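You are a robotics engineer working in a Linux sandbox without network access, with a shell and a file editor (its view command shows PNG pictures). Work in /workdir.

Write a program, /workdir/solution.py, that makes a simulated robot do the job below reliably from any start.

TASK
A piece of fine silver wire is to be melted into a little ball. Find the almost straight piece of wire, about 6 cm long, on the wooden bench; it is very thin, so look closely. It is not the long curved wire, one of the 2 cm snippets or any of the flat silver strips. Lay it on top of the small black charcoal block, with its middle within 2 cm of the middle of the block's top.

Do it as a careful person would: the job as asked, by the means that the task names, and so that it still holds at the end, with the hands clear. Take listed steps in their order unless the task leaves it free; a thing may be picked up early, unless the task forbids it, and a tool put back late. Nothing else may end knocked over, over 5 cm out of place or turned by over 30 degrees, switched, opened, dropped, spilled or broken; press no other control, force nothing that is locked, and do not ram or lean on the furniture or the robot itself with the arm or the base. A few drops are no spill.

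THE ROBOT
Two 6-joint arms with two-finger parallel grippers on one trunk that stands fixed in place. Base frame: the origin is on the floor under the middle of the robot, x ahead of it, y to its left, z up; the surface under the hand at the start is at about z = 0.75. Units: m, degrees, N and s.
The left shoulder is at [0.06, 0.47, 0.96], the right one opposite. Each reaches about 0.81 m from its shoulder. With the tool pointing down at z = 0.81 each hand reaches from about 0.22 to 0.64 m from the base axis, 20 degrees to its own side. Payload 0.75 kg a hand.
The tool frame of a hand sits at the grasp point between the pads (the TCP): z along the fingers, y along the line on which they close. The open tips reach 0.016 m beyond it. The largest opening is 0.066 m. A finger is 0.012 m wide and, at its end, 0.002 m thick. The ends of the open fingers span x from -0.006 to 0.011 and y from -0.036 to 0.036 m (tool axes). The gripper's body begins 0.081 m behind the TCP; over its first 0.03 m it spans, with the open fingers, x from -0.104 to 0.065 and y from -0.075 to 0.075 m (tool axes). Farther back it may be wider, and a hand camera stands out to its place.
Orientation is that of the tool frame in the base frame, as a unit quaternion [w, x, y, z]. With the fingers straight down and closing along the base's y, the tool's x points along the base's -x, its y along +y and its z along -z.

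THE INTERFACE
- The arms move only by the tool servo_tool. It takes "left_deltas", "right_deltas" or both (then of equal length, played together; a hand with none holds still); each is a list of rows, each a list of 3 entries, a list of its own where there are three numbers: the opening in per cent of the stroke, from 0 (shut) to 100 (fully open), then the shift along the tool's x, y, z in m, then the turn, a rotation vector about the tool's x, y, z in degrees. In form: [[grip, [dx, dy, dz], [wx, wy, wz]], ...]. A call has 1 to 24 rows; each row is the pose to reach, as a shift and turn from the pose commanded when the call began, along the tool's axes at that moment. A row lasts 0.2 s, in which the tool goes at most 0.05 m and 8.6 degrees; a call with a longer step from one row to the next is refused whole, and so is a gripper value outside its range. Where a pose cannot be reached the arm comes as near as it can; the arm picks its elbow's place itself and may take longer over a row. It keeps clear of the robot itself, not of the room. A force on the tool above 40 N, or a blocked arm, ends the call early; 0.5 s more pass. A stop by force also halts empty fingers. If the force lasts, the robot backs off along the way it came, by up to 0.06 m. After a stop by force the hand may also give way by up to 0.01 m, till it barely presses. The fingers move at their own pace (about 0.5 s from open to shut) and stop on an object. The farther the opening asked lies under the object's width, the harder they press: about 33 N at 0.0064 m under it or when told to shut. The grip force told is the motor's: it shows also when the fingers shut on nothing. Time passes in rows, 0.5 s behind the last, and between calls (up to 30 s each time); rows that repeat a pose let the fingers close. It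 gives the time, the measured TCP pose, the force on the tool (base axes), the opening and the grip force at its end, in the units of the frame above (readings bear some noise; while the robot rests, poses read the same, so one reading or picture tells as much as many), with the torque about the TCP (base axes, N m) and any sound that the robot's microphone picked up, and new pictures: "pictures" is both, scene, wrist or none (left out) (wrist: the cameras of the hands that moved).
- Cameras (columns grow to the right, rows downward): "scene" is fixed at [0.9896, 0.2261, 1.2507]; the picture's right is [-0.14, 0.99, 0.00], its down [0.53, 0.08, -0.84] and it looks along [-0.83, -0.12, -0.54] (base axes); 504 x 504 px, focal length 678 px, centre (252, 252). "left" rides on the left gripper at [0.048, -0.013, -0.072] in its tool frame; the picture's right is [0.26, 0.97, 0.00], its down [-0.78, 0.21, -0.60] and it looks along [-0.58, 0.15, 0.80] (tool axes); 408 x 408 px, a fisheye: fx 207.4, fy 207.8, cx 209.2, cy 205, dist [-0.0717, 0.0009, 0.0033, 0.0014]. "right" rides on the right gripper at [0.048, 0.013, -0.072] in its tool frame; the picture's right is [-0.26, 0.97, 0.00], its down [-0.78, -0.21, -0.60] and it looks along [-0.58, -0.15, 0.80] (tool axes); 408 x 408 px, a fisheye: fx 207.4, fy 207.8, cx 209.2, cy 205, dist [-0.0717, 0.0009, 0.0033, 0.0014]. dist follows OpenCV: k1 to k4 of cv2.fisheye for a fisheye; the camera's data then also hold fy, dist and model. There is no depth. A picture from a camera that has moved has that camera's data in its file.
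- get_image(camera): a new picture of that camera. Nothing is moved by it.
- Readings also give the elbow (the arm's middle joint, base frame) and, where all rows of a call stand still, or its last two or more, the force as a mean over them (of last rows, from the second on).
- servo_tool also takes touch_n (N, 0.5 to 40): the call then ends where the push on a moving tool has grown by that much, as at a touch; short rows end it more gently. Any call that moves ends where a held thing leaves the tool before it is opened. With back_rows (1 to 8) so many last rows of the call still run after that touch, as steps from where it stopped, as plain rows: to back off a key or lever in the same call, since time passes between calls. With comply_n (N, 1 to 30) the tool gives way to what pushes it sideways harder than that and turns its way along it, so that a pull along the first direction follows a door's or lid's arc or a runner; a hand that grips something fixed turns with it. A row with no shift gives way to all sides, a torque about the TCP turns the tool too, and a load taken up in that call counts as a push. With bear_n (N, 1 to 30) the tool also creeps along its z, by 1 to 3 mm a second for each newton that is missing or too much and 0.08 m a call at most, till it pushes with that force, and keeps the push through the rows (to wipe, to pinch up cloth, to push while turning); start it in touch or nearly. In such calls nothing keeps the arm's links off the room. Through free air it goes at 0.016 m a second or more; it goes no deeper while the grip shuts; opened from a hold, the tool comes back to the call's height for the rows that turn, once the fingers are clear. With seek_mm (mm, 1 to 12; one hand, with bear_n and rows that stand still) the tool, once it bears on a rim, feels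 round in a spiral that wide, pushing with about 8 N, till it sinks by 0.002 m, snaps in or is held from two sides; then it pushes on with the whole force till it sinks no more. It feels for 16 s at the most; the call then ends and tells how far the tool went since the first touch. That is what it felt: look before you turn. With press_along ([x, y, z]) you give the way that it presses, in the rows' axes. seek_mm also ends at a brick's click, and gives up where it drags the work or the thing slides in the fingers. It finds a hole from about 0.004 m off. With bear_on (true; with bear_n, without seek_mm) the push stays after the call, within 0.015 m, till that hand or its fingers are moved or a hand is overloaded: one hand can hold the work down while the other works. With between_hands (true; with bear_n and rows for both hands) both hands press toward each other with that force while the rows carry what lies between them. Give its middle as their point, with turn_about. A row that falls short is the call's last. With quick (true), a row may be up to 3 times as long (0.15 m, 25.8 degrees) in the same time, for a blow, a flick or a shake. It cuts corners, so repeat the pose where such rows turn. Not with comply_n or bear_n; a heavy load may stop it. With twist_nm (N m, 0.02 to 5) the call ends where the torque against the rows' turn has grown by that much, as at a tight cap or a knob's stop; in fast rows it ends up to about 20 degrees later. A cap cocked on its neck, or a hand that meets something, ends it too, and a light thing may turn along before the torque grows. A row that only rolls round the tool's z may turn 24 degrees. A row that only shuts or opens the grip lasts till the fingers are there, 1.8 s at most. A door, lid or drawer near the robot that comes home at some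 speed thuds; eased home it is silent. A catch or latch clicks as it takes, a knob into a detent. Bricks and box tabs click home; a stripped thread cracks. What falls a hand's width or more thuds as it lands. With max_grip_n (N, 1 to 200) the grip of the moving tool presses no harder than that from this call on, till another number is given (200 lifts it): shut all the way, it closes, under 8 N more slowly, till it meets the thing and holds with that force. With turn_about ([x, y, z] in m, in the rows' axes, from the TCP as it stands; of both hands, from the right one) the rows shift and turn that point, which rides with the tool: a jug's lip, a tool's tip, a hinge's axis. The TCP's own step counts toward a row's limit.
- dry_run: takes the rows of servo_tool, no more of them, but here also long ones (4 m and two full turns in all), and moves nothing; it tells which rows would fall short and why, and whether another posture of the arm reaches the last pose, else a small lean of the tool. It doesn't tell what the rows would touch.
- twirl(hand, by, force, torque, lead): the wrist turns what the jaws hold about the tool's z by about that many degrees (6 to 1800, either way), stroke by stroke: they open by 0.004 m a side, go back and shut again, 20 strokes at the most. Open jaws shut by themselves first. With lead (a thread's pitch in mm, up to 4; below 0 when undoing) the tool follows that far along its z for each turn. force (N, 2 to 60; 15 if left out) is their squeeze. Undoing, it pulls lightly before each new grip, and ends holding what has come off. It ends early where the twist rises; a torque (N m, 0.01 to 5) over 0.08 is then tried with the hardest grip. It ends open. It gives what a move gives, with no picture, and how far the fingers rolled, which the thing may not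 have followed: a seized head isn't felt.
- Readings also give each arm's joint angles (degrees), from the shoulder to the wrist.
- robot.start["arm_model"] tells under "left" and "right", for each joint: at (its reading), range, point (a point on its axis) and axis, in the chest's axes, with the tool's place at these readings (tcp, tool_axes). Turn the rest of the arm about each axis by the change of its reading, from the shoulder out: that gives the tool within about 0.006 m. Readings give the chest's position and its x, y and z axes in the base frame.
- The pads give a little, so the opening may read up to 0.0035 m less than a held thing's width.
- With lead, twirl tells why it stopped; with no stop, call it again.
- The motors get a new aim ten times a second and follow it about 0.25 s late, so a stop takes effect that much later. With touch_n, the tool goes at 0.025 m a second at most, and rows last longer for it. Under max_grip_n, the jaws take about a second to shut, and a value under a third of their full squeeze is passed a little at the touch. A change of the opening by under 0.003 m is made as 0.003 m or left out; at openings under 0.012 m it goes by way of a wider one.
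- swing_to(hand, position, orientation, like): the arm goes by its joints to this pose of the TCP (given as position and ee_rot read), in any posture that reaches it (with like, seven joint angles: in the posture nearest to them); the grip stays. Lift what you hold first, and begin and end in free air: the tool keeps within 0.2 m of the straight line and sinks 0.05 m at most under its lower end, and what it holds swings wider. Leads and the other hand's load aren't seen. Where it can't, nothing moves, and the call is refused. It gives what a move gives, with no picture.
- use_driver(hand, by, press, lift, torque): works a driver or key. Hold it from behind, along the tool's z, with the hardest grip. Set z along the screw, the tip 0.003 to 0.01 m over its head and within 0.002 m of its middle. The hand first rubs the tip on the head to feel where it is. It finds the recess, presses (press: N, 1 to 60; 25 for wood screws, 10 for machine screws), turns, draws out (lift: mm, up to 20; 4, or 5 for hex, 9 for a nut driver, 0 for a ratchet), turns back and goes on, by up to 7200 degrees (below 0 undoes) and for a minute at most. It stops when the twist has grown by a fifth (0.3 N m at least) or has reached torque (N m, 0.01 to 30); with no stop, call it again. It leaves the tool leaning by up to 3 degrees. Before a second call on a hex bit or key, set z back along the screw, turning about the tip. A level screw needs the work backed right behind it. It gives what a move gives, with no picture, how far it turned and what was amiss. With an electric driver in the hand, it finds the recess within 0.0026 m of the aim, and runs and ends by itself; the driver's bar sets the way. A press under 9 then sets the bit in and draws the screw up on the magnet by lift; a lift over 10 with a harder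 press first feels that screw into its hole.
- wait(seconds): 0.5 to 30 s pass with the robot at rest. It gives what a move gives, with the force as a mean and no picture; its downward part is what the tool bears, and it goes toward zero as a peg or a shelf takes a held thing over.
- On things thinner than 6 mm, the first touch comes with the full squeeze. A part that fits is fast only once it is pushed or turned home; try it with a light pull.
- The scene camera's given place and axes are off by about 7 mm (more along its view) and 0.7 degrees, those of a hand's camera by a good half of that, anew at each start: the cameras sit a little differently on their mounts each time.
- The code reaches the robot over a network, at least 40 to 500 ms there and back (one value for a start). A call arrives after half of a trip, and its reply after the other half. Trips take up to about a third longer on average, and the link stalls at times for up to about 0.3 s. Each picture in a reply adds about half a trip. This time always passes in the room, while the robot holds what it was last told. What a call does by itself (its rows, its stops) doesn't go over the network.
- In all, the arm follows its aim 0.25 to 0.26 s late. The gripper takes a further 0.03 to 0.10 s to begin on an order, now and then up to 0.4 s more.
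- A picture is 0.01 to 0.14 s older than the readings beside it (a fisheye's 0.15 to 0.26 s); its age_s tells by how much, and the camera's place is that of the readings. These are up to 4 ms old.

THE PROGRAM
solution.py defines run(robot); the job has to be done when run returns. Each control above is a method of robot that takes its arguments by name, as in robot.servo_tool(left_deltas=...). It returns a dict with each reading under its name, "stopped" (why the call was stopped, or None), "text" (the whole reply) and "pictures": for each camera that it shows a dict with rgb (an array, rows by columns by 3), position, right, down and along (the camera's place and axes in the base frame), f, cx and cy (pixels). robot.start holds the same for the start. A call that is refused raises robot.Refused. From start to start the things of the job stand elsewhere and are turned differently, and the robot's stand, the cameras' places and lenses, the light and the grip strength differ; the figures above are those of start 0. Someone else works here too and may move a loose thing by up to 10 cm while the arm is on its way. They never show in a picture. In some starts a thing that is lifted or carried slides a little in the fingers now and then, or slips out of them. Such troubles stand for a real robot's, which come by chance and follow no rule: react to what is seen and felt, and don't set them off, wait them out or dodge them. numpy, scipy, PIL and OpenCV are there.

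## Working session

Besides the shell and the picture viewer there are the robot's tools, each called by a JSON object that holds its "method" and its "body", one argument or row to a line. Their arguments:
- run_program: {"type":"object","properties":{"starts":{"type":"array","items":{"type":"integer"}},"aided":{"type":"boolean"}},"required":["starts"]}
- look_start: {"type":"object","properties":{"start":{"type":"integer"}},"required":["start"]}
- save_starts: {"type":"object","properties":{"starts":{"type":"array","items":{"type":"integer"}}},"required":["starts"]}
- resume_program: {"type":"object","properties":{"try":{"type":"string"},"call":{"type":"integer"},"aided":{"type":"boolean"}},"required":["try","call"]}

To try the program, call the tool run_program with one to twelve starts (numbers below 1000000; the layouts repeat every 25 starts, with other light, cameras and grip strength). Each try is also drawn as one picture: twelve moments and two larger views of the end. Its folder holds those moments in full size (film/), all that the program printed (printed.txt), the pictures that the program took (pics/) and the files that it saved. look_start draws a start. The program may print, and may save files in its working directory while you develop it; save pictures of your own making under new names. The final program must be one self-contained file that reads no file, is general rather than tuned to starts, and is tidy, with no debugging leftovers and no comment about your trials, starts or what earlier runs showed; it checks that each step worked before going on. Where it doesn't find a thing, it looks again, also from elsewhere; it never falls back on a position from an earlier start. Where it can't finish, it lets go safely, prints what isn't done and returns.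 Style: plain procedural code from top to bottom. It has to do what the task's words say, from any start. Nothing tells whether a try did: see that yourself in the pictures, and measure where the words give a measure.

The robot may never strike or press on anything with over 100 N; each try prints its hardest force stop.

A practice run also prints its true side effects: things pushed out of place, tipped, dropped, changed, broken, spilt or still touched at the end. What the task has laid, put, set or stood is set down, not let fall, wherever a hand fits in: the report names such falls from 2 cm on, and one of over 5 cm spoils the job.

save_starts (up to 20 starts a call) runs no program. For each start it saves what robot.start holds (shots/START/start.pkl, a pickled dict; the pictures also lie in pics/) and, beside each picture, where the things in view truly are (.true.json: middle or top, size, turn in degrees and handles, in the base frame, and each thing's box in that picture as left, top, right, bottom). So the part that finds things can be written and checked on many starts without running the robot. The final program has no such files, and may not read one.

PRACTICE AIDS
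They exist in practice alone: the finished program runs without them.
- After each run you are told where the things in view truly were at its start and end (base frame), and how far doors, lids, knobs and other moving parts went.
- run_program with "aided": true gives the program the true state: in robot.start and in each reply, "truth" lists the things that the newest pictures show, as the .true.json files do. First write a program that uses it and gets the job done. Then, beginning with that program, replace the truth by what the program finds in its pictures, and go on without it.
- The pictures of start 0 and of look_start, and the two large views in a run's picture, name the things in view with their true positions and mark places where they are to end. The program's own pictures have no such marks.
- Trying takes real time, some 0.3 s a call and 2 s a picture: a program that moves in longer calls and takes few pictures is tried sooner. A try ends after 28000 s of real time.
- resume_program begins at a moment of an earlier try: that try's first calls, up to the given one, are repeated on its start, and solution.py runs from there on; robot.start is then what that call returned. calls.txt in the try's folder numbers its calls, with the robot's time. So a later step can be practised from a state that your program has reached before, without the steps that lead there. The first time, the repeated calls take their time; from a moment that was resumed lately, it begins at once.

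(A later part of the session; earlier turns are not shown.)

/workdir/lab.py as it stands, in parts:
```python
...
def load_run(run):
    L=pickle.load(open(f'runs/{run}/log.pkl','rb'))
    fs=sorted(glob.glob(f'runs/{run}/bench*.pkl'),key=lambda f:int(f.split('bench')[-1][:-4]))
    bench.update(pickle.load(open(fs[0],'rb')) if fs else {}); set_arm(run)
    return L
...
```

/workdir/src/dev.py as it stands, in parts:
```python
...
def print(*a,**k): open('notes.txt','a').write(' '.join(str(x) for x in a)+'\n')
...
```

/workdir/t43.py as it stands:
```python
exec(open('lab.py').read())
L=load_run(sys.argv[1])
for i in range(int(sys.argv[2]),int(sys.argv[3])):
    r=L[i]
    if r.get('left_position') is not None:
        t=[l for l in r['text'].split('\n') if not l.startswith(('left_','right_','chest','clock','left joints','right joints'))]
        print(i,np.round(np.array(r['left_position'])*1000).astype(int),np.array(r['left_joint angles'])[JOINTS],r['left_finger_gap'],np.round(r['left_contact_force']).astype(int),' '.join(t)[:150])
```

```bash
cd /workdir; cat runs/067_start211/notes.txt | head -60; cat t4.py; python3 t4.py 067_start211 40 90
```

```text
tips [ 1.7 -0.3 18.7] 0.0
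survey 8 block [595, 56, 750] 0 0.62 torch 18 [[605, -81]] [612, -29] edge 257
guesses 0.95[456, 60] 0.42[333, 163] 0.42[501, 172] 0.42[309, -68]
  look [456, 60] -67 1 score 0.93 miss [0, 0] 0 truth ([446, 60, 750], -90.0, 0)
  look [456, 59] -67 1 score 0.92 miss [1, 0] 1 truth ([446, 60, 750], -90.0, 0)
  block free 0.64 same 1.00
stroke grip 52 tool 24 lean 1 r 0.568 w 0.567 q 57 land True [1, 0, 4] to [457, 41] -81 strain 2.1 sag [-1, 0]
  look [455, 41] -84 1 score 0.83 miss [-1, 1] -9 truth ([446, 40, 750], -109.0, 0)
  block free 0.66 same 1.00
stroke grip 52 tool 5 lean 2 r 0.582 w 0.577 q 60 land True [2, 2, 4] to [453, 31] -117 strain 1.6 sag [-1, 1]
  look [454, 35] -114 1 score 0.82 miss [-1, -2] -3 truth ([445, 35, 750], -138.0, 0)
  block free 0.66 same 0.99
stroke grip 52 tool -24 lean 2 r 0.586 w 0.580 q 61 land True [1, 2, 4] to [433, 6] -135 strain 1.8 sag [-1, 0]
  look [437, 11] -137 1 score 0.91 miss [-6, 0] -5 truth ([427, 10, 750], -160.0, 0)
  block free 0.75 same 1.00
stroke grip 52 tool -47 lean 3 r 0.595 w 0.588 q 64 land True [0, 4, 4] to [415, -10] -147 strain 2.1 sag [-1, 1]
  look [416, 11] -130 -1 score 0.19 miss [-12, -18] 16 truth ([675, 124, 0], -172.0, 180)
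  look2 [416, 11] -130 -1 score 0.19 miss [-12, -18] 16 truth ([675, 124, 0], -172.0, 180)
  look22 [416, 10] -131 -1 score 0.19 miss [-11, -18] 14 truth ([675, 124, 0], -172.0, 180)
  look [415, 22] -82 -1 score 0.14 miss [-17, -28] 64 truth ([675, 124, 0], -172.0, 180)
  look2 [414, 24] -80 -1 score 0.15 miss [-17, -30] 66 truth ([675, 124, 0], -172.0, 180)
  look22 [414, 24] -80 -1 score 0.15 miss [-17, -30] 66 truth ([675, 124, 0], -172.0, 180)
survey 8 block [595, 56, 750] 0 0.62 torch 18 [[605, -81]] [612, -29] edge 257
guesses 0.60[437, 11] 0.53[309, -64] 0.44[365, 286] 0.38[487, -146]
  look [414, -22] -117 1 score 0.06 miss [39, 8] 20 truth ([675, 124, 0], -172.0, 180)
  look2 [415, -21] -117 1 score 0.06 miss [39, 8] 20 truth ([675, 124, 0], -172.0, 180)
  look22 [415, -21] -117 1 score 0.06 miss [39, 8] 20 truth ([675, 124, 0], -172.0, 180)
  look [309, -62] -87 -1 score 0.21 miss [-2, 1] 0 truth ([675, 124, 0], -172.0, 180)
  look2 [316, -72] -83 1 score 0.24 miss [9, 8] 5 truth ([675, 124, 0], -172.0, 180)
  look22 [316, -72] -83 1 score 0.24 miss [9, 8] 5 truth ([675, 124, 0], -172.0, 180)
  look [360, 285] -1 1 score 0.41 miss [-5, -2] 2 truth ([675, 124, 0], -172.0, 180)
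  look2 [361, 285] -1 1 score 0.46 miss [-4, -2] 2 truth ([675, 124, 0], -172.0, 180)
  look22 [361, 285] -1 1 score 0.46 miss [-4, -2] 2 truth ([675, 124, 0], -172.0, 180)
  look [516, -175] -53 1 score 0.08 miss [40, 10] 7 truth ([675, 124, 0], -172.0, 180)
  look2 [519, -173] -45 1 score 0.11 miss [39, 14] 15 truth ([675, 124, 0], -172.0, 180)
  look22 [517, -172] -47 1 score 0.12 miss [37, 12] 13 truth ([675, 124, 0], -172.0, 180)
survey 8 block [595, 56, 750] 0 0.61 torch 30 [[607, -77]] [600, -26] edge 257
guesses 0.52[382, -136] 0.52[309, -68] 0.49[599, 169] 0.48[557, 45]
  look [382, -121] -90 1 score 0.30 miss [-15, 0] 0 truth ([675, 124, 0], -172.0, 180)
  look2 [382, -122] -90 1 score 0.30 miss [-14, 0] 0 truth ([675, 124, 0], -172.0, 180)
  look22 [382, -122] -90 1 score 0.30 miss [-14, 0] 0 truth ([675, 124, 0], -172.0, 180)
  look [309, -64] -88 -1 score 0.21 miss [-4, 0] 2 truth ([675, 124, 0], -172.0, 180)
  look2 [309, -75] -94 1 score 0.26 miss [7, 0] -4 truth ([675, 124, 0], -172.0, 180)
  look22 [309, -75] -94 1 score 0.26 miss [7, 0] -4 truth ([675, 124, 0], -172.0, 180)
  look [599, 201] -95 1 score 0.19 miss [-32, 3] -10 truth ([675, 124, 0], -172.0, 180)
  look2 [599, 175] -87 1 score 0.24 miss [-6, 1] -2 truth ([675, 124, 0], -172.0, 180)
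  look22 [599, 175] -87 1 score 0.24 miss [-6, 1] -2 truth ([675, 124, 0], -172.0, 180)
survey 8 block [595, 56, 750] 0 0.64 torch 15 [[606, -83]] [606, -31] edge 257
guesses 0.44[557, 49] 0.44[462, 77] 0.38[309, -68] 0.34[367, 280]
  look [459, 86] -73 1 score 0.29 miss [-10, 0] -3 truth ([675, 124, 0], -172.0, 180)
  look2 [459, 86] -73 1 score 0.29 miss [-10, 0] -3 truth ([675, 124, 0], -172.0, 180)
  look22 [459, 86] -73 1 score 0.29 miss [-10, 0] -3 truth ([675, 124, 0], -172.0, 180)
  look [309, -63] -88 -1 score 0.22 miss [-5, 0] 2 truth ([675, 124, 0], -172.0, 180)
  look2 [309, -74] -95 1 score 0.26 miss [6, 0] -5 truth ([675, 124, 0], -172.0, 180)
  look22 [309, -74] -95 1 score 0.26 miss [6, 0] -5 truth ([675, 124, 0], -172.0, 180)
  look [369, 283] -1 -1 score 0.14 miss [1, 3] 2 truth ([675, 124, 0], -172.0, 180)
  look2 [374, 284] 0 -1 score 0.15 miss [6, 4] 2 truth ([675, 124, 0], -172.0, 180)
  look22 [359, 284] 0 -1 score 0.15 miss [-8, 3] 2 truth ([675, 124, 0], -172.0, 180)
Not done: the short wire and the block were not both found on the bench
exec(open('lab.py').read())
def show(run,a,b):
    L=load_run(run); tw=np.eye(3); sh=np.zeros(3)
    for i,r in enumerate(L[:b]):
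        if 'view' in r:
            v=make_view(r['pictures']['left']); p,R,g,t=r['pose']; tip=p+R@t
            tw=r['view']['axes']@v['axes'].T; sh=r['view']['at']+tw@(tip-v['at'])-tip
            if i>=a: print(i,'look',np.round(sh*1000).astype(int),np.round((tip+sh)*1000-[0,0,750]).astype(int))
        elif r.get('left_position') is not None and i>=a:
            p,R=read_pose(r); P=p+R@t+sh; A=tw@R; w=wtruth(r); q=np.array(r['left_joint angles'])[JOINTS]
            print(i,'%.0f %.0f %.1f'%tuple(P*1000-[0,0,750]),'lv%.1f pt%.1f h%d'%(np.degrees(A[2,1]),np.degrees(A[2,0]),wrap(bearing(-A[:,0])+90,180)),'q %.1f %.1f %.1f'%(q[1],q[2],q[4]),'F%d'%np.linalg.norm(r['left_contact_force']),w and ('%d %d'%tuple(np.array(w['centre'][:2])*1000),int(w['yaw']),w['tilt']))
show(sys.argv[1],int(sys.argv[2]),int(sys.argv[3]))
40 look [ 9 -3  2] [478  62  28]
41 464 63 30.9 lv-0.3 pt-0.1 h-67 q 55.3 51.2 74.3 F32 ('446 60', -90, 0)
42 look [ 8 -3  2] [464  63  31]
43 465 62 33.2 lv-0.4 pt-1.6 h-66 q 54.9 51.5 73.7 F19 ('446 60', -90, 0)
44 look [ 8 -3  2] [465  62  33]
46 460 57 8.8 lv-1.0 pt-2.2 h-66 q 56.2 53.7 69.4 F8 ('446 60', -90, 0)
47 458 58 7.5 lv-0.5 pt-1.7 h-66 q 56.4 53.6 70.0 F28 ('446 60', -90, 0)
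48 458 58 8.2 lv-0.5 pt-1.7 h-66 q 56.5 53.3 70.2 F26 ('446 60', -90, 0)
49 458 58 4.0 lv-0.0 pt-1.2 h-66 q 57.3 52.6 70.7 F20 ('447 59', -90, 0)
50 458 58 4.0 lv-0.0 pt-1.2 h-66 q 57.3 52.5 70.7 F20 ('447 59', -90, 0)
51 466 41 4.2 lv0.1 pt-1.6 h-68 q 63.0 41.1 76.4 F32 ('455 42', -94, 0)
52 456 51 4.0 lv0.2 pt-1.7 h-73 q 58.5 50.2 71.8 F30 ('446 51', -99, 0)
53 464 28 4.4 lv0.1 pt-1.5 h-77 q 65.8 35.3 79.1 F33 ('454 30', -104, 0)
54 456 39 4.1 lv0.1 pt-1.8 h-81 q 60.5 46.1 73.4 F26 ('446 40', -109, 0)
55 456 38 4.1 lv0.0 pt-1.7 h-81 q 60.6 45.8 73.6 F16 ('446 40', -109, 0)
56 458 37 12.4 lv-0.6 pt-2.1 h-81 q 59.6 46.2 73.5 F31 ('446 40', -109, 0)
57 457 38 32.7 lv-0.2 pt-1.9 h-81 q 58.5 44.5 76.8 F8 ('446 40', -109, 0)
58 464 43 34.4 lv0.0 pt-1.7 h-76 q 58.9 43.4 77.8 F32 ('446 40', -109, 0)
59 look [ 8 -3  2] [464  43  34]
61 457 39 4.7 lv-0.5 pt-1.8 h-84 q 60.1 46.7 72.8 F30 ('446 40', -109, 0)
62 455 40 6.2 lv0.0 pt-1.2 h-84 q 60.1 46.4 73.8 F9 ('446 40', -109, 0)
63 462 36 12.4 lv-1.4 pt-3.0 h-84 q 59.6 46.4 72.2 F28 ('446 40', -109, 0)
64 456 38 8.6 lv-0.5 pt-1.5 h-84 q 59.9 46.4 73.3 F15 ('446 40', -109, 0)
65 459 38 9.1 lv-0.8 pt-2.2 h-84 q 59.7 46.6 72.7 F27 ('446 40', -109, 0)
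66 458 39 4.4 lv-0.4 pt-2.2 h-84 q 60.1 46.8 72.4 F27 ('446 40', -109, 3)
67 458 39 4.4 lv-0.4 pt-2.2 h-84 q 60.1 46.8 72.4 F11 ('446 40', -109, 3)
68 455 47 3.9 lv0.3 pt-1.7 h89 q 58.7 49.8 71.6 F28 ('442 47', -114, 0)
69 456 26 4.4 lv0.3 pt-1.6 h79 q 64.1 38.7 77.1 F30 ('444 28', -123, 0)
70 455 37 4.0 lv0.3 pt-1.5 h68 q 60.6 45.8 73.3 F31 ('442 40', -134, 1)
71 458 30 4.5 lv0.4 pt-1.4 h63 q 63.3 40.5 76.2 F32 ('446 34', -138, 0)
72 458 30 4.3 lv0.3 pt-1.4 h63 q 63.1 40.8 75.9 F30 ('446 34', -138, 1)
73 459 30 15.5 lv-0.0 pt-2.1 h63 q 61.3 42.1 75.5 F22 ('445 35', -138, 0)
74 458 31 27.7 lv-0.0 pt-2.1 h63 q 60.1 42.2 76.7 F18 ('445 35', -138, 0)
75 463 31 31.1 lv0.2 pt-1.2 h68 q 62.4 36.9 80.8 F33 ('445 35', -138, 0)
76 look [ 9 -2  2] [464  33  31]
78 458 32 7.1 lv-0.4 pt-2.2 h66 q 61.1 44.4 73.2 F34 ('445 35', -138, 0)
79 456 33 4.5 lv-0.4 pt-2.0 h65 q 61.1 44.7 73.0 F15 ('445 35', -138, 2)
80 456 33 4.4 lv-0.4 pt-2.0 h65 q 61.1 44.8 72.9 F16 ('445 35', -138, 3)
81 451 25 4.6 lv0.1 pt-1.3 h57 q 63.1 40.8 75.8 F26 ('441 28', -145, 0)
82 442 11 4.8 lv0.4 pt-1.3 h46 q 64.6 37.7 77.2 F26 ('435 15', -158, 1)
83 434 4 4.9 lv0.4 pt-1.3 h45 q 64.6 37.7 77.1 F11 ('428 9', -160, 1)
84 434 4 4.9 lv0.3 pt-1.3 h45 q 64.7 37.6 77.2 F9 ('428 9', -160, 1)
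85 436 3 14.4 lv0.2 pt-1.8 h45 q 63.6 37.8 77.4 F33 ('427 10', -160, 0)
86 434 6 29.7 lv0.3 pt-1.3 h44 q 62.2 37.6 79.6 F8 ('427 10', -160, 0)
87 441 2 33.9 lv0.1 pt-1.3 h47 q 65.1 31.2 83.2 F34 ('427 10', -160, 0)
88 look [ 9 -2  2] [441   2  33]
```

```bash
cd /workdir; python3 t4.py 067_start211 88 104; python3 t43.py 067_start211 88 102; ls runs/067_start211 runs/067_start211/film
```

```text
88 look [ 9 -2  2] [441   2  33]
90 440 7 10.1 lv0.0 pt-2.4 h43 q 63.3 39.3 75.9 F6 ('427 10', -160, 0)
91 441 7 8.7 lv0.0 pt-2.7 h43 q 63.2 39.7 75.4 F34 ('427 10', -160, 0)
92 439 10 7.4 lv0.1 pt-1.7 h43 q 63.2 40.0 75.9 F34 ('427 10', -160, 0)
93 441 7 8.4 lv-0.0 pt-2.8 h43 q 63.1 39.8 75.1 F34 ('427 10', -160, 0)
94 438 11 8.9 lv-0.0 pt-1.5 h43 q 63.1 39.9 76.5 F6 ('427 10', -160, 0)
95 441 8 7.3 lv-0.0 pt-2.3 h43 q 63.5 39.3 75.7 F20 ('427 10', -160, 0)
96 441 7 3.6 lv0.1 pt-2.5 h43 q 63.9 39.3 75.2 F24 ('675 124', -172, 180)
97 441 7 3.5 lv0.1 pt-2.5 h43 q 63.9 39.3 75.2 F20 ('675 124', -172, 180)
98 440 6 3.8 lv0.2 pt-1.0 h45 q 66.1 34.9 78.8 F34 ('675 124', -172, 180)
99 426 -7 4.2 lv0.3 pt-1.3 h43 q 66.4 34.1 78.9 F30 ('675 124', -172, 180)
100 419 -15 4.0 lv0.1 pt-1.3 h33 q 67.4 32.2 79.8 F31 ('675 124', -172, 180)
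101 419 -15 3.8 lv0.1 pt-1.3 h33 q 67.5 31.9 80.0 F27 ('675 124', -172, 180)
102 421 -17 14.0 lv-0.1 pt-2.2 h33 q 66.3 32.4 79.8 F38 ('675 124', -172, 180)
103 419 -15 29.6 lv-0.3 pt-1.7 h33 q 64.6 32.7 81.8 F9 ('675 124', -172, 180)
90 [433   9 777] [50.  63.3 39.3  3.2 75.9  1.1] 0.034 [ 0 -1 -6] 
91 [434   9 776] [49.9 63.2 39.7  3.2 75.4  1. ] 0.034 [ 22 -26  -5] 
92 [432  12 774] [49.9 63.2 40.   3.2 75.9  1. ] 0.034 [ 22 -26  -6] 
93 [434   9 776] [49.9 63.1 39.8  3.2 75.1  1. ] 0.034 [ 22 -26  -4] 
94 [431  13 776] [49.9 63.1 39.9  3.2 76.5  1. ] 0.034 [ 1 -3 -6] 
95 [434  10 774] [49.9 63.5 39.3  3.2 75.7  1. ] 0.034 [-14  14   3] 
96 [434   9 771] [49.9 63.9 39.3  3.2 75.2  1. ] 0.034 [-16  17   8] heard: thud
97 [434   9 771] [49.9 63.9 39.3  3.2 75.2  1. ] 0.034 [-12  13  11] 
98 [434   8 771] [50.1 66.1 34.9  2.9 78.8  4. ] 0.0329 [-14  30  12] 
99 [420  -5 771] [51.9 66.4 34.1  2.9 78.9  3. ] 0.0332 [-14  27   8] 
100 [412 -14 771] [52.9 67.4 32.2  3.2 79.8 -5.5] 0.033 [-13  27  10] 
101 [412 -13 771] [52.8 67.5 31.9  3.2 80.  -5.6] 0.034 [-16  22   7] 
runs/067_start211:
bench43.pkl
calls.txt
film
film.png
log.pkl
notes.txt
pics
printed.txt
solution.py

runs/067_start211/film:
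00_0s.png
01_22s.png
02_73s.png
03_97s.png
04_118s.png
05_149s.png
06_201s.png
07_259s.png
08_305s.png
09_379s.png
10_505s.png
11_568s.png
```

```bash
cd /workdir; cat lab.py | head -70; grep -h "^stroke" runs/06[0-7]_*/notes.txt | sed -E 's/.*land (True|False) \[(-?[0-9]+), (-?[0-9]+), (-?[0-9]+)\].*/\1 \3/' | sort | uniq -c | sort -k2,2 -k3,3n
```

```text
import pickle,numpy as np,cv2,time,glob,sys
for f in ('head','cam','find'): exec(open(f'src/{f}.py').read())
from tools import sheet,save
def views_of(run):
    L=pickle.load(open(f'runs/{run}/log.pkl','rb')); out=[]
    T={}
    for r in L:
        for t in r.get('truth',[]): T.setdefault(t['name'],t)
    scene=make_view([r for r in L[1:] if 'scene' in r.get('pictures',{})][0]['pictures']['scene'])
    for r in L:
        if 'view' in r:
            v=make_view(r['pictures']['left']); v['raw']=(v['at'],v['axes']); p,R,g,t=r['pose']; v['clear']=clear_of_fingers(v,p+R@t,R,g); v.update(r['view']); v['pose']=r.get('pose'); out.append(v)
    return scene,out,T
def ortho(v,img=None,z=0.75,box=np.s_[20:480,130:560]):
    return sample(v,v['rgb'] if img is None else img,MAP[box]+[0,0,z-0.75],cv2.INTER_CUBIC)[::-1,::-1]
for f in ('arm','plan'): exec(open(f'src/{f}.py').read())
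def set_arm(run):
    r=pickle.load(open(f'runs/{run}/log.pkl','rb'))[0]
    arm.update(model=r['arm_model']['left'],chest=np.array(r['chest position']),shift=np.zeros(3),twist=np.eye(3),tip=np.array([0.004,0,0.015]))
def draw_plan(wire,route,box=np.s_[30:430,150:530]):
    im=(np.dstack([bench['things'],bench['things'],np.maximum(bench['thick'],0.35*must_lean(MAP))])*255).astype('u1').copy()
    px=lambda p:(int(round((p[1]+.25)*1000)),int(round((p[0]-.2)*1000)))
    for x,y,h,c,_ in route[::4]:
        p=level([x,y]); cv2.line(im,px(p-.029*unit(h)),px(p+.029*unit(h)),(0,200,0) if c<15 else (255,0,0),1)
    return im[box][::-1,::-1]
def note(*a): pass
exec(open('src/job.py').read())
def load_run(run):
    L=pickle.load(open(f'runs/{run}/log.pkl','rb'))
    fs=sorted(glob.glob(f'runs/{run}/bench*.pkl'),key=lambda f:int(f.split('bench')[-1][:-4]))
    bench.update(pickle.load(open(fs[0],'rb')) if fs else {}); set_arm(run)
    return L
def view_at(L,i):
    r=L[i]; v=make_view(r['pictures']['left']); p,R,g,t=r['pose']; v['clear']=clear_of_fingers(v,p+R@t,R,g); v.update(r['view']); return v
def looks(L): return [i for i,r in enumerate(L) if 'view' in r]
def wtruth(r):
    w=[t for t in r.get('truth',[]) if t['name']=='short silver wire']
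    return w[0] if w else None
      1 False -19
      2 False -16
      2 False -15
      6 False -14
      5 False -13
      1 False -12
      3 False -11
      1 False -10
      3 False -9
      6 False -7
      6 False -6
      3 False -5
      3 False -4
      1 False -3
      2 False 0
      1 False 1
      1 False 2
      5 False 3
      6 False 4
     12 False 5
     10 False 6
      5 False 7
      2 False 8
      3 False 9
      5 False 10
      6 False 11
     10 False 12
      5 False 14
      1 False 15
      3 False 16
      1 False 17
      1 False 19
      1 False 20
      1 False 25
      2 False 29
      1 False 30
      1 False 34
      2 True -4
      8 True -3
     28 True -2
    114 True -1
    194 True 0
    142 True 1
     64 True 2
     24 True 3
      9 True 4
```

```bash
cd /workdir; for s in 200 201 202 203 204 205 206 207 208 209 210; do echo == $s; grep -E "pinch|gripped|in hand|lay strain|^tool|down|loose|laid|wood in|survey|Not" runs/067_start$s/notes.txt | cut -c1-170; done
```

```text
== 200
survey 8 block [501, 60, 750] 30 0.64 torch 18 [[588, -73]] [591, -20] edge 249
pinch 0.0 0.1 ([262, -43, 750], 145.0, 0)
pinch 0.0 5.9 ([262, -42, 751], 149.0, 1)
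gripped [3, -2, -13] overhang 16
  in hand 0.71 change [-4, 9, 0] -8 at [319, -33, 792] ([321, -37, 793], 148.0, 3)
lay strain 0.4
  in hand 0.56 change [8, -2, -8] 0 at [489, 59, 795] ([493, 60, 790], 8.0, 13)
tool 44 24 block [501, 60, 750] [501, 56, 760]
down [0, 0, 0] ([505, 61, 782], 9.0, 13)
loose 0.004 ([506, 61, 770], 6.0, 0)
laid 0.81 [4, 3, 0] ([506, 61, 770], 6.0, 0) [501, 56, 760]
== 201
survey 8 block [568, 172, 750] 0 0.55 torch 24 [[586, -77]] [588, -25] edge 247
pinch 0.0 2.8 ([262, 38, 750], 7.0, 118)
gripped [0, -1, -13] overhang 17
  in hand 0.72 change [-1, -3, 0] 0 at [319, 40, 796] ([321, 35, 795], 6.0, 118)
lay strain 0.3
  in hand 0.55 change [-2, 2, -5] -4 at [570, 175, 794] ([574, 174, 788], -173.0, 120)
tool -2 21 block [568, 172, 750] [568, 169, 760]
down [1, 0, 0] ([572, 171, 780], -173.0, 121)
loose 0.004 ([572, 166, 770], 157.0, 0)
laid 0.64 [4, -1, 0] ([573, 166, 770], 160.0, 0) [568, 169, 760]
== 202
survey 8 block [495, 22, 750] -30 0.56 torch 21 [[593, -70]] [593, -17] edge 258
pinch 0.0 1.6 ([259, 125, 751], -20.0, 13)
gripped [1, -2, -11] overhang 20
  in hand 0.73 change [2, -1, 0] 6 at [328, 126, 792] ([320, 123, 794], -20.0, 15)
lay strain 1.0
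  in hand 0.45 change [-2, -1, -4] -2 at [490, 14, 802] ([485, 5, 800], 150.0, 36)
tool -14 26 block [495, 22, 750] [488, 17, 760]
down [1, 0, -2] ([490, 13, 781], 150.0, 42)
loose 0.0038 ([490, 11, 770], 140.0, 0)
laid 0.56 [1, -3, 0] ([490, 11, 770], 140.0, 0) [488, 17, 760]
== 203
survey 8 block [617, 93, 750] 0 0.33 torch 18 [[589, -79]] [587, -26] edge 252
pinch 0.0 7.8 ([263, 26, 752], -20.0, 13)
gripped [-1, 1, -9] overhang 17
  in hand 0.75 change [1, -1, 0] 4 at [326, 19, 793] ([323, 24, 794], -20.0, 12)
lay strain 1.5
  in hand 0.61 change [0, -2, -5] 6 at [611, 99, 794] ([611, 98, 790], 54.0, 19)
tool -114 34 block [617, 93, 750] [613, 98, 760]
down [1, -1, 1] ([617, 91, 782], 54.0, 19)
loose 0.004 ([620, 90, 770], 60.0, 1)
laid 0.44 [6, -9, 0] ([620, 90, 770], 60.0, 1) [613, 98, 760]
== 204
survey 8 block [593, 195, 750] 20 0.39 torch 18 [[586, -28]] [593, 24] edge 248
pinch 0.0 0.1 ([262, 28, 750], -14.0, 0)
pinch 0.0 4.3 ([262, 28, 751], -15.0, 2)
gripped [1, 3, -15] overhang 17
  in hand 0.65 change [2, -7, 0] 4 at [321, 23, 797] ([322, 31, 798], -16.0, 2)
lay strain 0.3
  in hand 0.61 change [-3, -1, -6] 0 at [586, 202, 792] ([591, 206, 787], 173.0, 16)
tool 11 23 block [593, 195, 750] [593, 199, 760]
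down [1, 1, 1] ([599, 200, 785], 173.0, 16)
loose 0.0041 ([600, 200, 770], 172.0, 0)
laid 0.77 [4, 3, 0] ([600, 200, 770], 172.0, 0) [593, 199, 760]
== 205
survey 8 block [531, 85, 750] -25 0.66 torch 21 [[589, -25]] [589, 28] edge 254
pinch 0.0 0.8 ([259, 38, 752], -14.0, 22)
pinch 0.0 3.8 ([259, 36, 750], -8.0, 65)
gripped [-2, 1, -14] overhang 20
  in hand 0.66 change [-1, 0, 0] 0 at [322, 36, 796] ([319, 37, 796], -7.0, 67)
lay strain 0.4
  in hand 0.61 change [7, -12, -10] 8 at [512, 72, 798] ([525, 76, 792], 151.0, 87)
tool -28 23 block [531, 85, 750] [529, 84, 760]
down [-1, 1, -1] ([529, 84, 781], 151.0, 89)
loose 0.004 ([530, 84, 770], 127.0, 0)
laid 0.37 [10, -3, 0] ([530, 84, 770], 127.0, 0) [529, 84, 760]
== 206
survey 8 block [524, 140, 750] -90 0.57 torch 18 [[589, -76]] [591, -23] edge 250
pinch 0.0 0.1 ([264, -20, 750], -159.0, 180)
pinch 0.0 6.4 ([264, -16, 751], -150.0, 180)
gripped [-1, 1, -12] overhang 15
  in hand 0.70 change [-7, -5, 1] 10 at [317, -19, 795] ([325, -18, 796], -151.0, 179)
lay strain 0.1
  in hand 0.43 change [-5, 0, -3] -8 at [518, 142, 790] ([517, 152, 785], -66.0, 168)
tool -99 21 block [524, 140, 750] [522, 137, 760]
down [1, 0, -1] ([524, 151, 779], -67.0, 167)
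loose 0.0038 ([523, 151, 770], -66.0, 180)
laid 0.40 [3, 11, 0] ([523, 151, 770], -66.0, 180) [522, 137, 760]
== 207
survey 8 block [494, 152, 750] 25 0.61 torch 18 [[584, 21]] [582, 74] edge 247
pinch 0.001 0.0 ([260, 183, 750], -23.0, 0)
pinch 0.0 0.1 ([260, 184, 750], -19.0, 0)
pinch 0.0 0.0 ([260, 184, 750], -19.0, 0)
pinch 0.0 6.5 ([260, 184, 750], -17.0, 3)
gripped [3, -1, -13] overhang 19
  in hand 0.69 change [1, -1, 0] 6 at [318, 174, 794] ([320, 182, 794], -17.0, 3)
lay strain 0.1
  in hand 0.48 change [-3, -1, -5] 4 at [494, 146, 802] ([495, 154, 797], 10.0, 16)
tool -153 21 block [494, 152, 750] [495, 158, 760]
down [1, 1, -2] ([497, 161, 779], 11.0, 16)
loose 0.0038 ([496, 160, 770], 11.0, 0)
laid 0.61 [-2, -1, 0] ([495, 161, 770], 7.0, 0) [495, 158, 760]
== 208
survey 8 block [611, 95, 750] 10 0.54 torch 21 [[590, -78]] [590, -25] edge 251
pinch 0.0 0.0 ([263, -26, 750], 142.0, 0)
pinch 0.0 6.5 ([263, -25, 751], 144.0, 7)
gripped [1, 0, -13] overhang 16
  in hand 0.70 change [2, 2, 0] -10 at [327, -28, 796] ([324, -32, 796], 142.0, 5)
lay strain 1.4
  in hand 0.65 change [-1, 1, -5] -4 at [611, 104, 788] ([608, 105, 783], 27.0, 29)
tool 60 36 block [611, 95, 750] [606, 94, 760]
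down [0, -1, 1] ([609, 96, 784], 26.0, 31)
loose 0.0041 ([612, 94, 770], 20.0, 0)
laid 0.57 [4, -3, 0] ([612, 94, 770], 20.0, 0) [606, 94, 760]
== 209
survey 8 block [598, 87, 750] 0 0.36 torch 21 [[589, -17]] [589, 36] edge 252
survey 8 block [556, 44, 750] 0 0.4 torch 21 [[589, -17]] [589, 35] edge 252
pinch 0.0 6.2 ([262, 18, 756], -151.0, 158)
gripped [1, -1, -12] overhang 16
  in hand 0.70 change [0, 0, 0] 10 at [325, 22, 794] ([322, 17, 800], -150.0, 160)
lay strain 6.0
  in hand 0.54 change [0, -1, -4] 8 at [539, 38, 791] ([537, 32, 787], -114.0, 136)
tool -149 36 block [556, 44, 750] [553, 39, 760]
down [0, 1, -1] ([556, 34, 779], -113.0, 137)
loose 0.004 ([560, 31, 769], -133.0, 70)
laid 0.29 [-2, -6, 0] ([560, 31, 769], -133.0, 70) [553, 39, 760]
laid 0.46 [0, -3, 0] ([560, 31, 769], -133.0, 70) [553, 39, 760]
== 210
survey 8 block [536, 141, 750] -90 0.62 torch 15 [[585, -19]] [589, 33] edge 251
pinch 0.0 0.0 ([259, 37, 750], -133.0, 180)
pinch 0.0 0.1 ([259, 37, 750], -132.0, 180)
pinch 0.0 6.5 ([259, 36, 750], -131.0, 178)
gripped [0, -3, -12] overhang 20
  in hand 0.68 change [1, 1, 0] 6 at [317, 60, 795] ([316, 56, 795], -131.0, 178)
lay strain 0.2
  in hand 0.41 change [0, -2, -6] 4 at [531, 140, 796] ([531, 132, 790], -60.0, 166)
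tool -93 20 block [536, 141, 750] [537, 136, 760]
down [-1, 0, 0] ([535, 134, 780], -61.0, 164)
loose 0.0041 ([535, 133, 770], -62.0, 180)
laid 0.29 [0, -5, 0] ([535, 133, 770], -62.0, 180) [537, 136, 760]
laid 0.38 [-1, -3, 0] ([535, 133, 770], -62.0, 180) [537, 136, 760]
```

```bash
cd /workdir; cat > t50.py <<'EOF'
import glob,re
from collections import Counter
rows=[]
for f in sorted(glob.glob('runs/0[56]*_start*/notes.txt')):
    lines=open(f).read().split('\n')
    last=None
    for i,l in enumerate(lines):
        m=re.search(r'truth \(\[(-?\d+), (-?\d+), (-?\d+)\], (-?[\d.]+)',l)
        if m and l.startswith('  look'): last=[float(x) for x in m.groups()]
        if l.startswith('stroke'):
            m=re.search(r'grip (\d+) tool (-?\d+) lean (\d+).*land (True|False) \[(-?\d+), (-?\d+), (-?\d+)\] to \[(-?\d+), (-?\d+)\]',l)
            if not m or last is None: continue
            nxt=None
            for k in lines[i+1:i+4]:
                n=re.search(r'truth \(\[(-?\d+), (-?\d+), (-?\d+)\], (-?[\d.]+)',k)
                if n: nxt=[float(x) for x in n.groups()]; break
            if nxt is None or last[2]<700: continue
            g=m.groups()
            d=((nxt[0]-last[0])**2+(nxt[1]-last[1])**2)**.5
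            if nxt[2]<700 or d>55: print(f.split('/')[1],l[:110],last,nxt)
            rows.append((g[0],g[3],int(g[5]),nxt[2]<700))
print(len(rows))
EOF
python3 t50.py
```

```text
067_start211 stroke grip 52 tool -47 lean 3 r 0.595 w 0.588 q 64 land True [0, 4, 4] to [415, -10] -147 strain 2.1 sag [-1, [427.0, 10.0, 750.0, -160.0] [675.0, 124.0, 0.0, -172.0]
844
```

```bash
cd /workdir; cat runs/067_start209/notes.txt | cut -c1-175 | tail -42; cat > t51.py <<'EOF'
exec(open('lab.py').read())
L=load_run(sys.argv[1]); last={}
for i,r in enumerate(L):
    for t in r.get('truth',[]):
        k=t['name']; v=(np.round(np.array(t['centre'])*1000).astype(int).tolist(),t.get('yaw'))
        if sys.argv[2] in k and (k not in last or np.abs(np.array(v[0])-last[k][0]).max()>1 or abs(v[1]-last[k][1])>2):
            print(i,k,v, np.round(np.array(r.get('left_position') or [0,0,0])*1000)); last[k]=v
EOF
python3 t51.py 067_start209 torch; python3 t51.py 067_start209 block
```

```text
stroke grip 52 tool 159 lean 0 r 0.565 w 0.560 q 56 land True [2, 2, 1] to [439, 54] -112 strain 1.8 sag [-1, 0]
  look [444, 58] -111 1 score 0.78 miss [-2, 2] 1 truth ([444, 50, 750], -133.0, 0)
  block free 0.96 same 0.87
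stroke grip 52 tool -20 lean 1 r 0.563 w 0.562 q 56 land True [1, -1, 1] to [429, 44] -119 strain 1.8 sag [-1, 0]
  look [427, 43] -120 1 score 0.82 miss [0, 1] -3 truth ([427, 35, 750], -144.0, 0)
  block free 0.99 same 0.86
stroke grip 52 tool -30 lean 0 r 0.564 w 0.567 q 57 land True [0, 0, 1] to [414, 31] -146 strain 0.2 sag [-1, -1]
  look [413, 31] -145 1 score 0.87 miss [-1, -2] -4 truth ([412, 21, 750], -168.0, 0)
  block free 0.99 same 0.84
stroke grip 52 tool -55 lean 0 r 0.565 w 0.568 q 58 land True [2, 0, 1] to [397, 21] -165 strain 0.1 sag [-1, -1]
  look [391, 17] -164 1 score 0.85 miss [-1, -1] -2 truth ([390, 8, 750], 173.0, 0)
  block free 1.00 same 0.85
stroke grip 52 tool -74 lean 0 r 0.563 w 0.565 q 57 land True [1, 1, 1] to [358, 18] -180 strain 0.0 sag [-1, 0]
  look [356, 19] -180 1 score 0.92 miss [0, -2] -1 truth ([354, 9, 750], 156.0, 0)
  block free 0.85 same 0.68
stroke grip 52 tool -90 lean 0 r 0.543 w 0.546 q 52 land True [-1, 0, 0] to [310, 18] -180 strain 0.0 sag [-1, -1]
  look [311, 19] -181 1 score 0.83 miss [-2, 0] -1 truth ([309, 8, 750], 156.0, 0)
  block free 0.77 same -0.04
survey 8 block [556, 44, 750] 0 0.4 torch 21 [[589, -17]] [589, 35] edge 252
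guesses 0.64[310, 18] 0.60[311, 19] 0.45[452, 131] 0.38[589, 80]
  look [310, 19] -1 -1 score 0.80 miss [0, 1] -1 truth ([309, 8, 750], 156.0, 0)
  look [311, 19] -1 -1 score 0.82 miss [1, 0] 0 truth ([309, 8, 750], 156.0, 0)
  block free 0.28 same 0.99
stroke grip 52 tool -91 lean 0 r 0.521 w 0.522 q 48 land True [0, -1, 1] to [283, 21] 0 strain 0.0 sag [-1, -1]
  look [284, 22] 1 -1 score 0.69 miss [2, 1] 2 truth ([281, 11, 750], 158.0, 0)
  block free 0.28 same 0.99
stroke grip 0 tool -88 lean 0 r 0.510 w 0.512 q 46 land True [1, 0, 1] to [262, 21] 1 strain 0.0 sag [-1, -1]
  look [266, 23] -2 1 score 0.71 miss [1, -2] -3 truth ([262, 15, 749], -172.0, 113)
  block free 0.29 same 0.98
pinch 0.0 6.2 ([262, 18, 756], -151.0, 158)
gripped [1, -1, -12] overhang 16
  in hand 0.70 change [0, 0, 0] 10 at [325, 22, 794] ([322, 17, 800], -150.0, 160)
lay strain 6.0
  in hand 0.54 change [0, -1, -4] 8 at [539, 38, 791] ([537, 32, 787], -114.0, 136)
  block seen 0.66 [2, -5, 0]
tool -149 36 block [556, 44, 750] [553, 39, 760]
down [0, 1, -1] ([556, 34, 779], -113.0, 137)
loose 0.004 ([560, 31, 769], -133.0, 70)
laid 0.29 [-2, -6, 0] ([560, 31, 769], -133.0, 70) [553, 39, 760]
  block seen 0.86 [-2, 6, 0]
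laid 0.46 [0, -3, 0] ([560, 31, 769], -133.0, 70) [553, 39, 760]
  block seen 0.91 [-2, 5, 0]
0 torch gas knob ([585, -50, 875], None) [ 367.  202. 1042.]
0 torch igniter button ([585, -25, 897], None) [ 367.  202. 1042.]
0 butane blowtorch ([585, -9, 821], -90.0) [ 367.  202. 1042.]
0 charcoal block ([595, 82, 760], -176.0) [ 367.  202. 1042.]
0 steel bench block ([350, -250, 760], -86.0) [ 367.  202. 1042.]
2 soldering block ([408, 506, 786], -69.0) [ 302.  451. 1050.]
155 charcoal block ([553, 39, 760], 178.0) [510. 103. 802.]Traceback (most recent call last):
  File "/workdir/t51.py", line 6, in <module>
    if sys.argv[2] in k and (k not in last or np.abs(np.array(v[0])-last[k][0]).max()>1 or abs(v[1]-last[k][1])>2):
                                                                                               ~~~~^~~~~~~~~~~
TypeError: unsupported operand type(s) for -: 'NoneType' and 'NoneType'
```

```bash
cd /workdir; sed -i "s/t.get('yaw'))/t.get('yaw') or 0)/" t51.py; python3 t51.py 067_start209 blowtorch;  python3 t51.py 067_start209 charcoal; python3 t4.py 067_start209 205 260
```

```text
0 butane blowtorch ([585, -9, 821], -90.0) [ 367.  202. 1042.]
401 butane blowtorch ([594, -5, 822], -107.0) [547.  20. 809.]
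402 butane blowtorch ([596, -4, 821], -110.0) [550.  19. 801.]
0 charcoal block ([595, 82, 760], -176.0) [ 367.  202. 1042.]
155 charcoal block ([553, 39, 760], 178.0) [510. 103. 802.]
205 468 84 0.5 lv-0.1 pt0.1 h69 q 54.8 57.9 65.5 F12 ('472 78', -132, 3)
206 468 84 6.3 lv0.0 pt0.6 h69 q 53.8 58.7 65.0 F25 ('471 78', -132, 0)
207 467 84 30.5 lv-0.0 pt0.3 h69 q 51.6 58.0 68.3 F7 ('471 78', -132, 0)
208 462 88 32.4 lv0.0 pt0.2 h71 q 50.0 60.8 67.1 F26 ('471 78', -132, 0)
209 look [ 4 12 -3] [463  88  32]
211 474 82 10.4 lv0.2 pt0.7 h70 q 54.7 55.9 67.1 F10 ('471 78', -132, 0)
212 472 85 3.7 lv0.0 pt0.5 h70 q 54.8 57.2 66.1 F8 ('471 78', -132, 0)
213 474 85 8.0 lv0.0 pt0.2 h70 q 54.8 56.3 67.1 F21 ('471 78', -132, 0)
214 474 84 7.9 lv0.2 pt0.5 h69 q 54.8 56.4 66.7 F15 ('471 78', -132, 0)
215 472 84 0.7 lv0.0 pt0.2 h70 q 55.5 56.4 66.3 F25 ('472 78', -132, 2)
216 472 84 0.7 lv0.0 pt0.2 h70 q 55.5 56.3 66.3 F22 ('472 78', -132, 2)
217 468 72 1.1 lv-0.2 pt0.3 h70 q 56.7 54.0 67.5 F21 ('467 66', -132, 3)
218 464 81 0.8 lv0.3 pt-0.3 h67 q 54.7 57.9 65.9 F26 ('463 75', -134, 6)
219 460 66 0.9 lv-0.3 pt-0.1 h68 q 56.8 53.7 67.9 F24 ('461 61', -131, 2)
220 457 71 0.7 lv-0.1 pt0.3 h66 q 55.0 57.5 65.7 F16 ('457 65', -133, 4)
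221 456 71 0.8 lv-0.1 pt0.2 h66 q 55.0 57.4 65.7 F21 ('457 65', -133, 3)
222 458 70 7.7 lv-0.0 pt0.9 h66 q 54.1 57.8 65.5 F26 ('457 65', -133, 0)
223 458 69 32.1 lv0.1 pt0.7 h66 q 52.1 56.7 68.7 F7 ('457 65', -133, 0)
224 449 75 32.9 lv-0.1 pt0.2 h67 q 50.0 60.8 67.3 F26 ('457 65', -133, 0)
225 look [ 4 12 -3] [449  76  33]
227 461 69 9.2 lv0.4 pt1.2 h68 q 54.5 56.7 66.1 F6 ('457 65', -133, 0)
228 457 73 5.6 lv0.0 pt-0.0 h69 q 54.6 57.2 66.8 F6 ('457 65', -133, 0)
229 460 70 8.6 lv0.4 pt1.0 h69 q 54.4 56.9 66.1 F16 ('457 65', -133, 0)
230 459 70 1.0 lv0.2 pt0.4 h69 q 55.5 56.4 66.3 F22 ('457 65', -133, 1)
231 459 69 0.9 lv0.2 pt0.4 h69 q 55.5 56.3 66.3 F24 ('457 65', -133, 1)
232 457 77 0.5 lv0.2 pt0.2 h67 q 54.2 59.0 65.1 F20 ('455 72', -134, 6)
233 453 61 1.0 lv0.0 pt0.1 h69 q 56.3 54.7 67.4 F25 ('451 57', -133, 3)
234 449 69 0.8 lv0.1 pt0.1 h67 q 54.2 59.0 65.1 F25 ('447 64', -134, 6)
235 444 54 1.0 lv-0.1 pt-0.1 h68 q 56.3 54.7 67.5 F19 ('444 50', -133, 3)
236 444 54 0.9 lv-0.1 pt-0.1 h68 q 56.3 54.7 67.4 F13 ('444 50', -134, 3)
237 447 52 11.8 lv0.3 pt0.8 h68 q 55.1 54.9 67.4 F23 ('444 50', -133, 0)
238 445 52 33.5 lv0.2 pt0.3 h68 q 53.2 54.4 70.3 F7 ('444 50', -133, 0)
239 449 51 34.4 lv1.1 pt1.3 h-75 q 53.3 53.9 69.5 F12 ('444 50', -133, 0)
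240 446 55 33.2 lv0.3 pt-0.1 h-39 q 53.8 53.1 71.1 F7 ('444 50', -133, 0)
241 451 54 32.8 lv1.5 pt-0.6 h-3 q 54.4 52.0 70.3 F24 ('444 50', -133, 0)
242 449 54 33.3 lv0.6 pt-0.5 h32 q 55.4 49.9 72.4 F16 ('444 50', -133, 0)
243 451 54 30.4 lv-0.2 pt-1.8 h68 q 54.8 51.6 70.2 F28 ('444 50', -133, 0)
244 look [ 4  7 -3] [451  49  31]
246 447 55 10.4 lv-0.2 pt-2.5 h69 q 55.1 55.2 66.7 F5 ('444 50', -133, 0)
247 446 54 7.6 lv-1.0 pt-1.9 h69 q 55.4 55.2 66.6 F5 ('444 50', -133, 0)
248 444 57 0.7 lv-0.6 pt-1.3 h69 q 56.0 55.3 66.5 F12 ('444 50', -134, 0)
249 444 57 0.7 lv-0.6 pt-1.3 h69 q 56.0 55.3 66.5 F11 ('444 50', -134, 0)
250 437 41 0.6 lv0.0 pt-1.4 h68 q 57.8 51.7 68.3 F17 ('438 35', -135, 2)
251 434 54 0.3 lv-0.0 pt-1.2 h64 q 55.2 57.0 66.0 F26 ('435 47', -139, 2)
252 429 35 1.0 lv0.3 pt-1.3 h63 q 57.8 51.6 68.4 F24 ('430 29', -141, 1)
253 426 41 0.6 lv-0.0 pt-1.7 h61 q 55.8 55.8 66.0 F23 ('427 35', -144, 1)
254 426 41 0.7 lv-0.1 pt-1.5 h61 q 55.9 55.6 66.2 F13 ('427 35', -144, 0)
255 427 41 5.2 lv-0.2 pt-2.0 h60 q 55.0 56.4 65.7 F14 ('427 35', -144, 0)
256 426 43 31.4 lv-0.2 pt-1.9 h60 q 52.5 56.1 68.7 F7 ('427 35', -144, 0)
257 434 38 33.9 lv0.0 pt-0.2 h62 q 56.3 48.0 74.6 F26 ('427 35', -144, 0)
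258 look [ 4  8 -3] [434  38  34]
```

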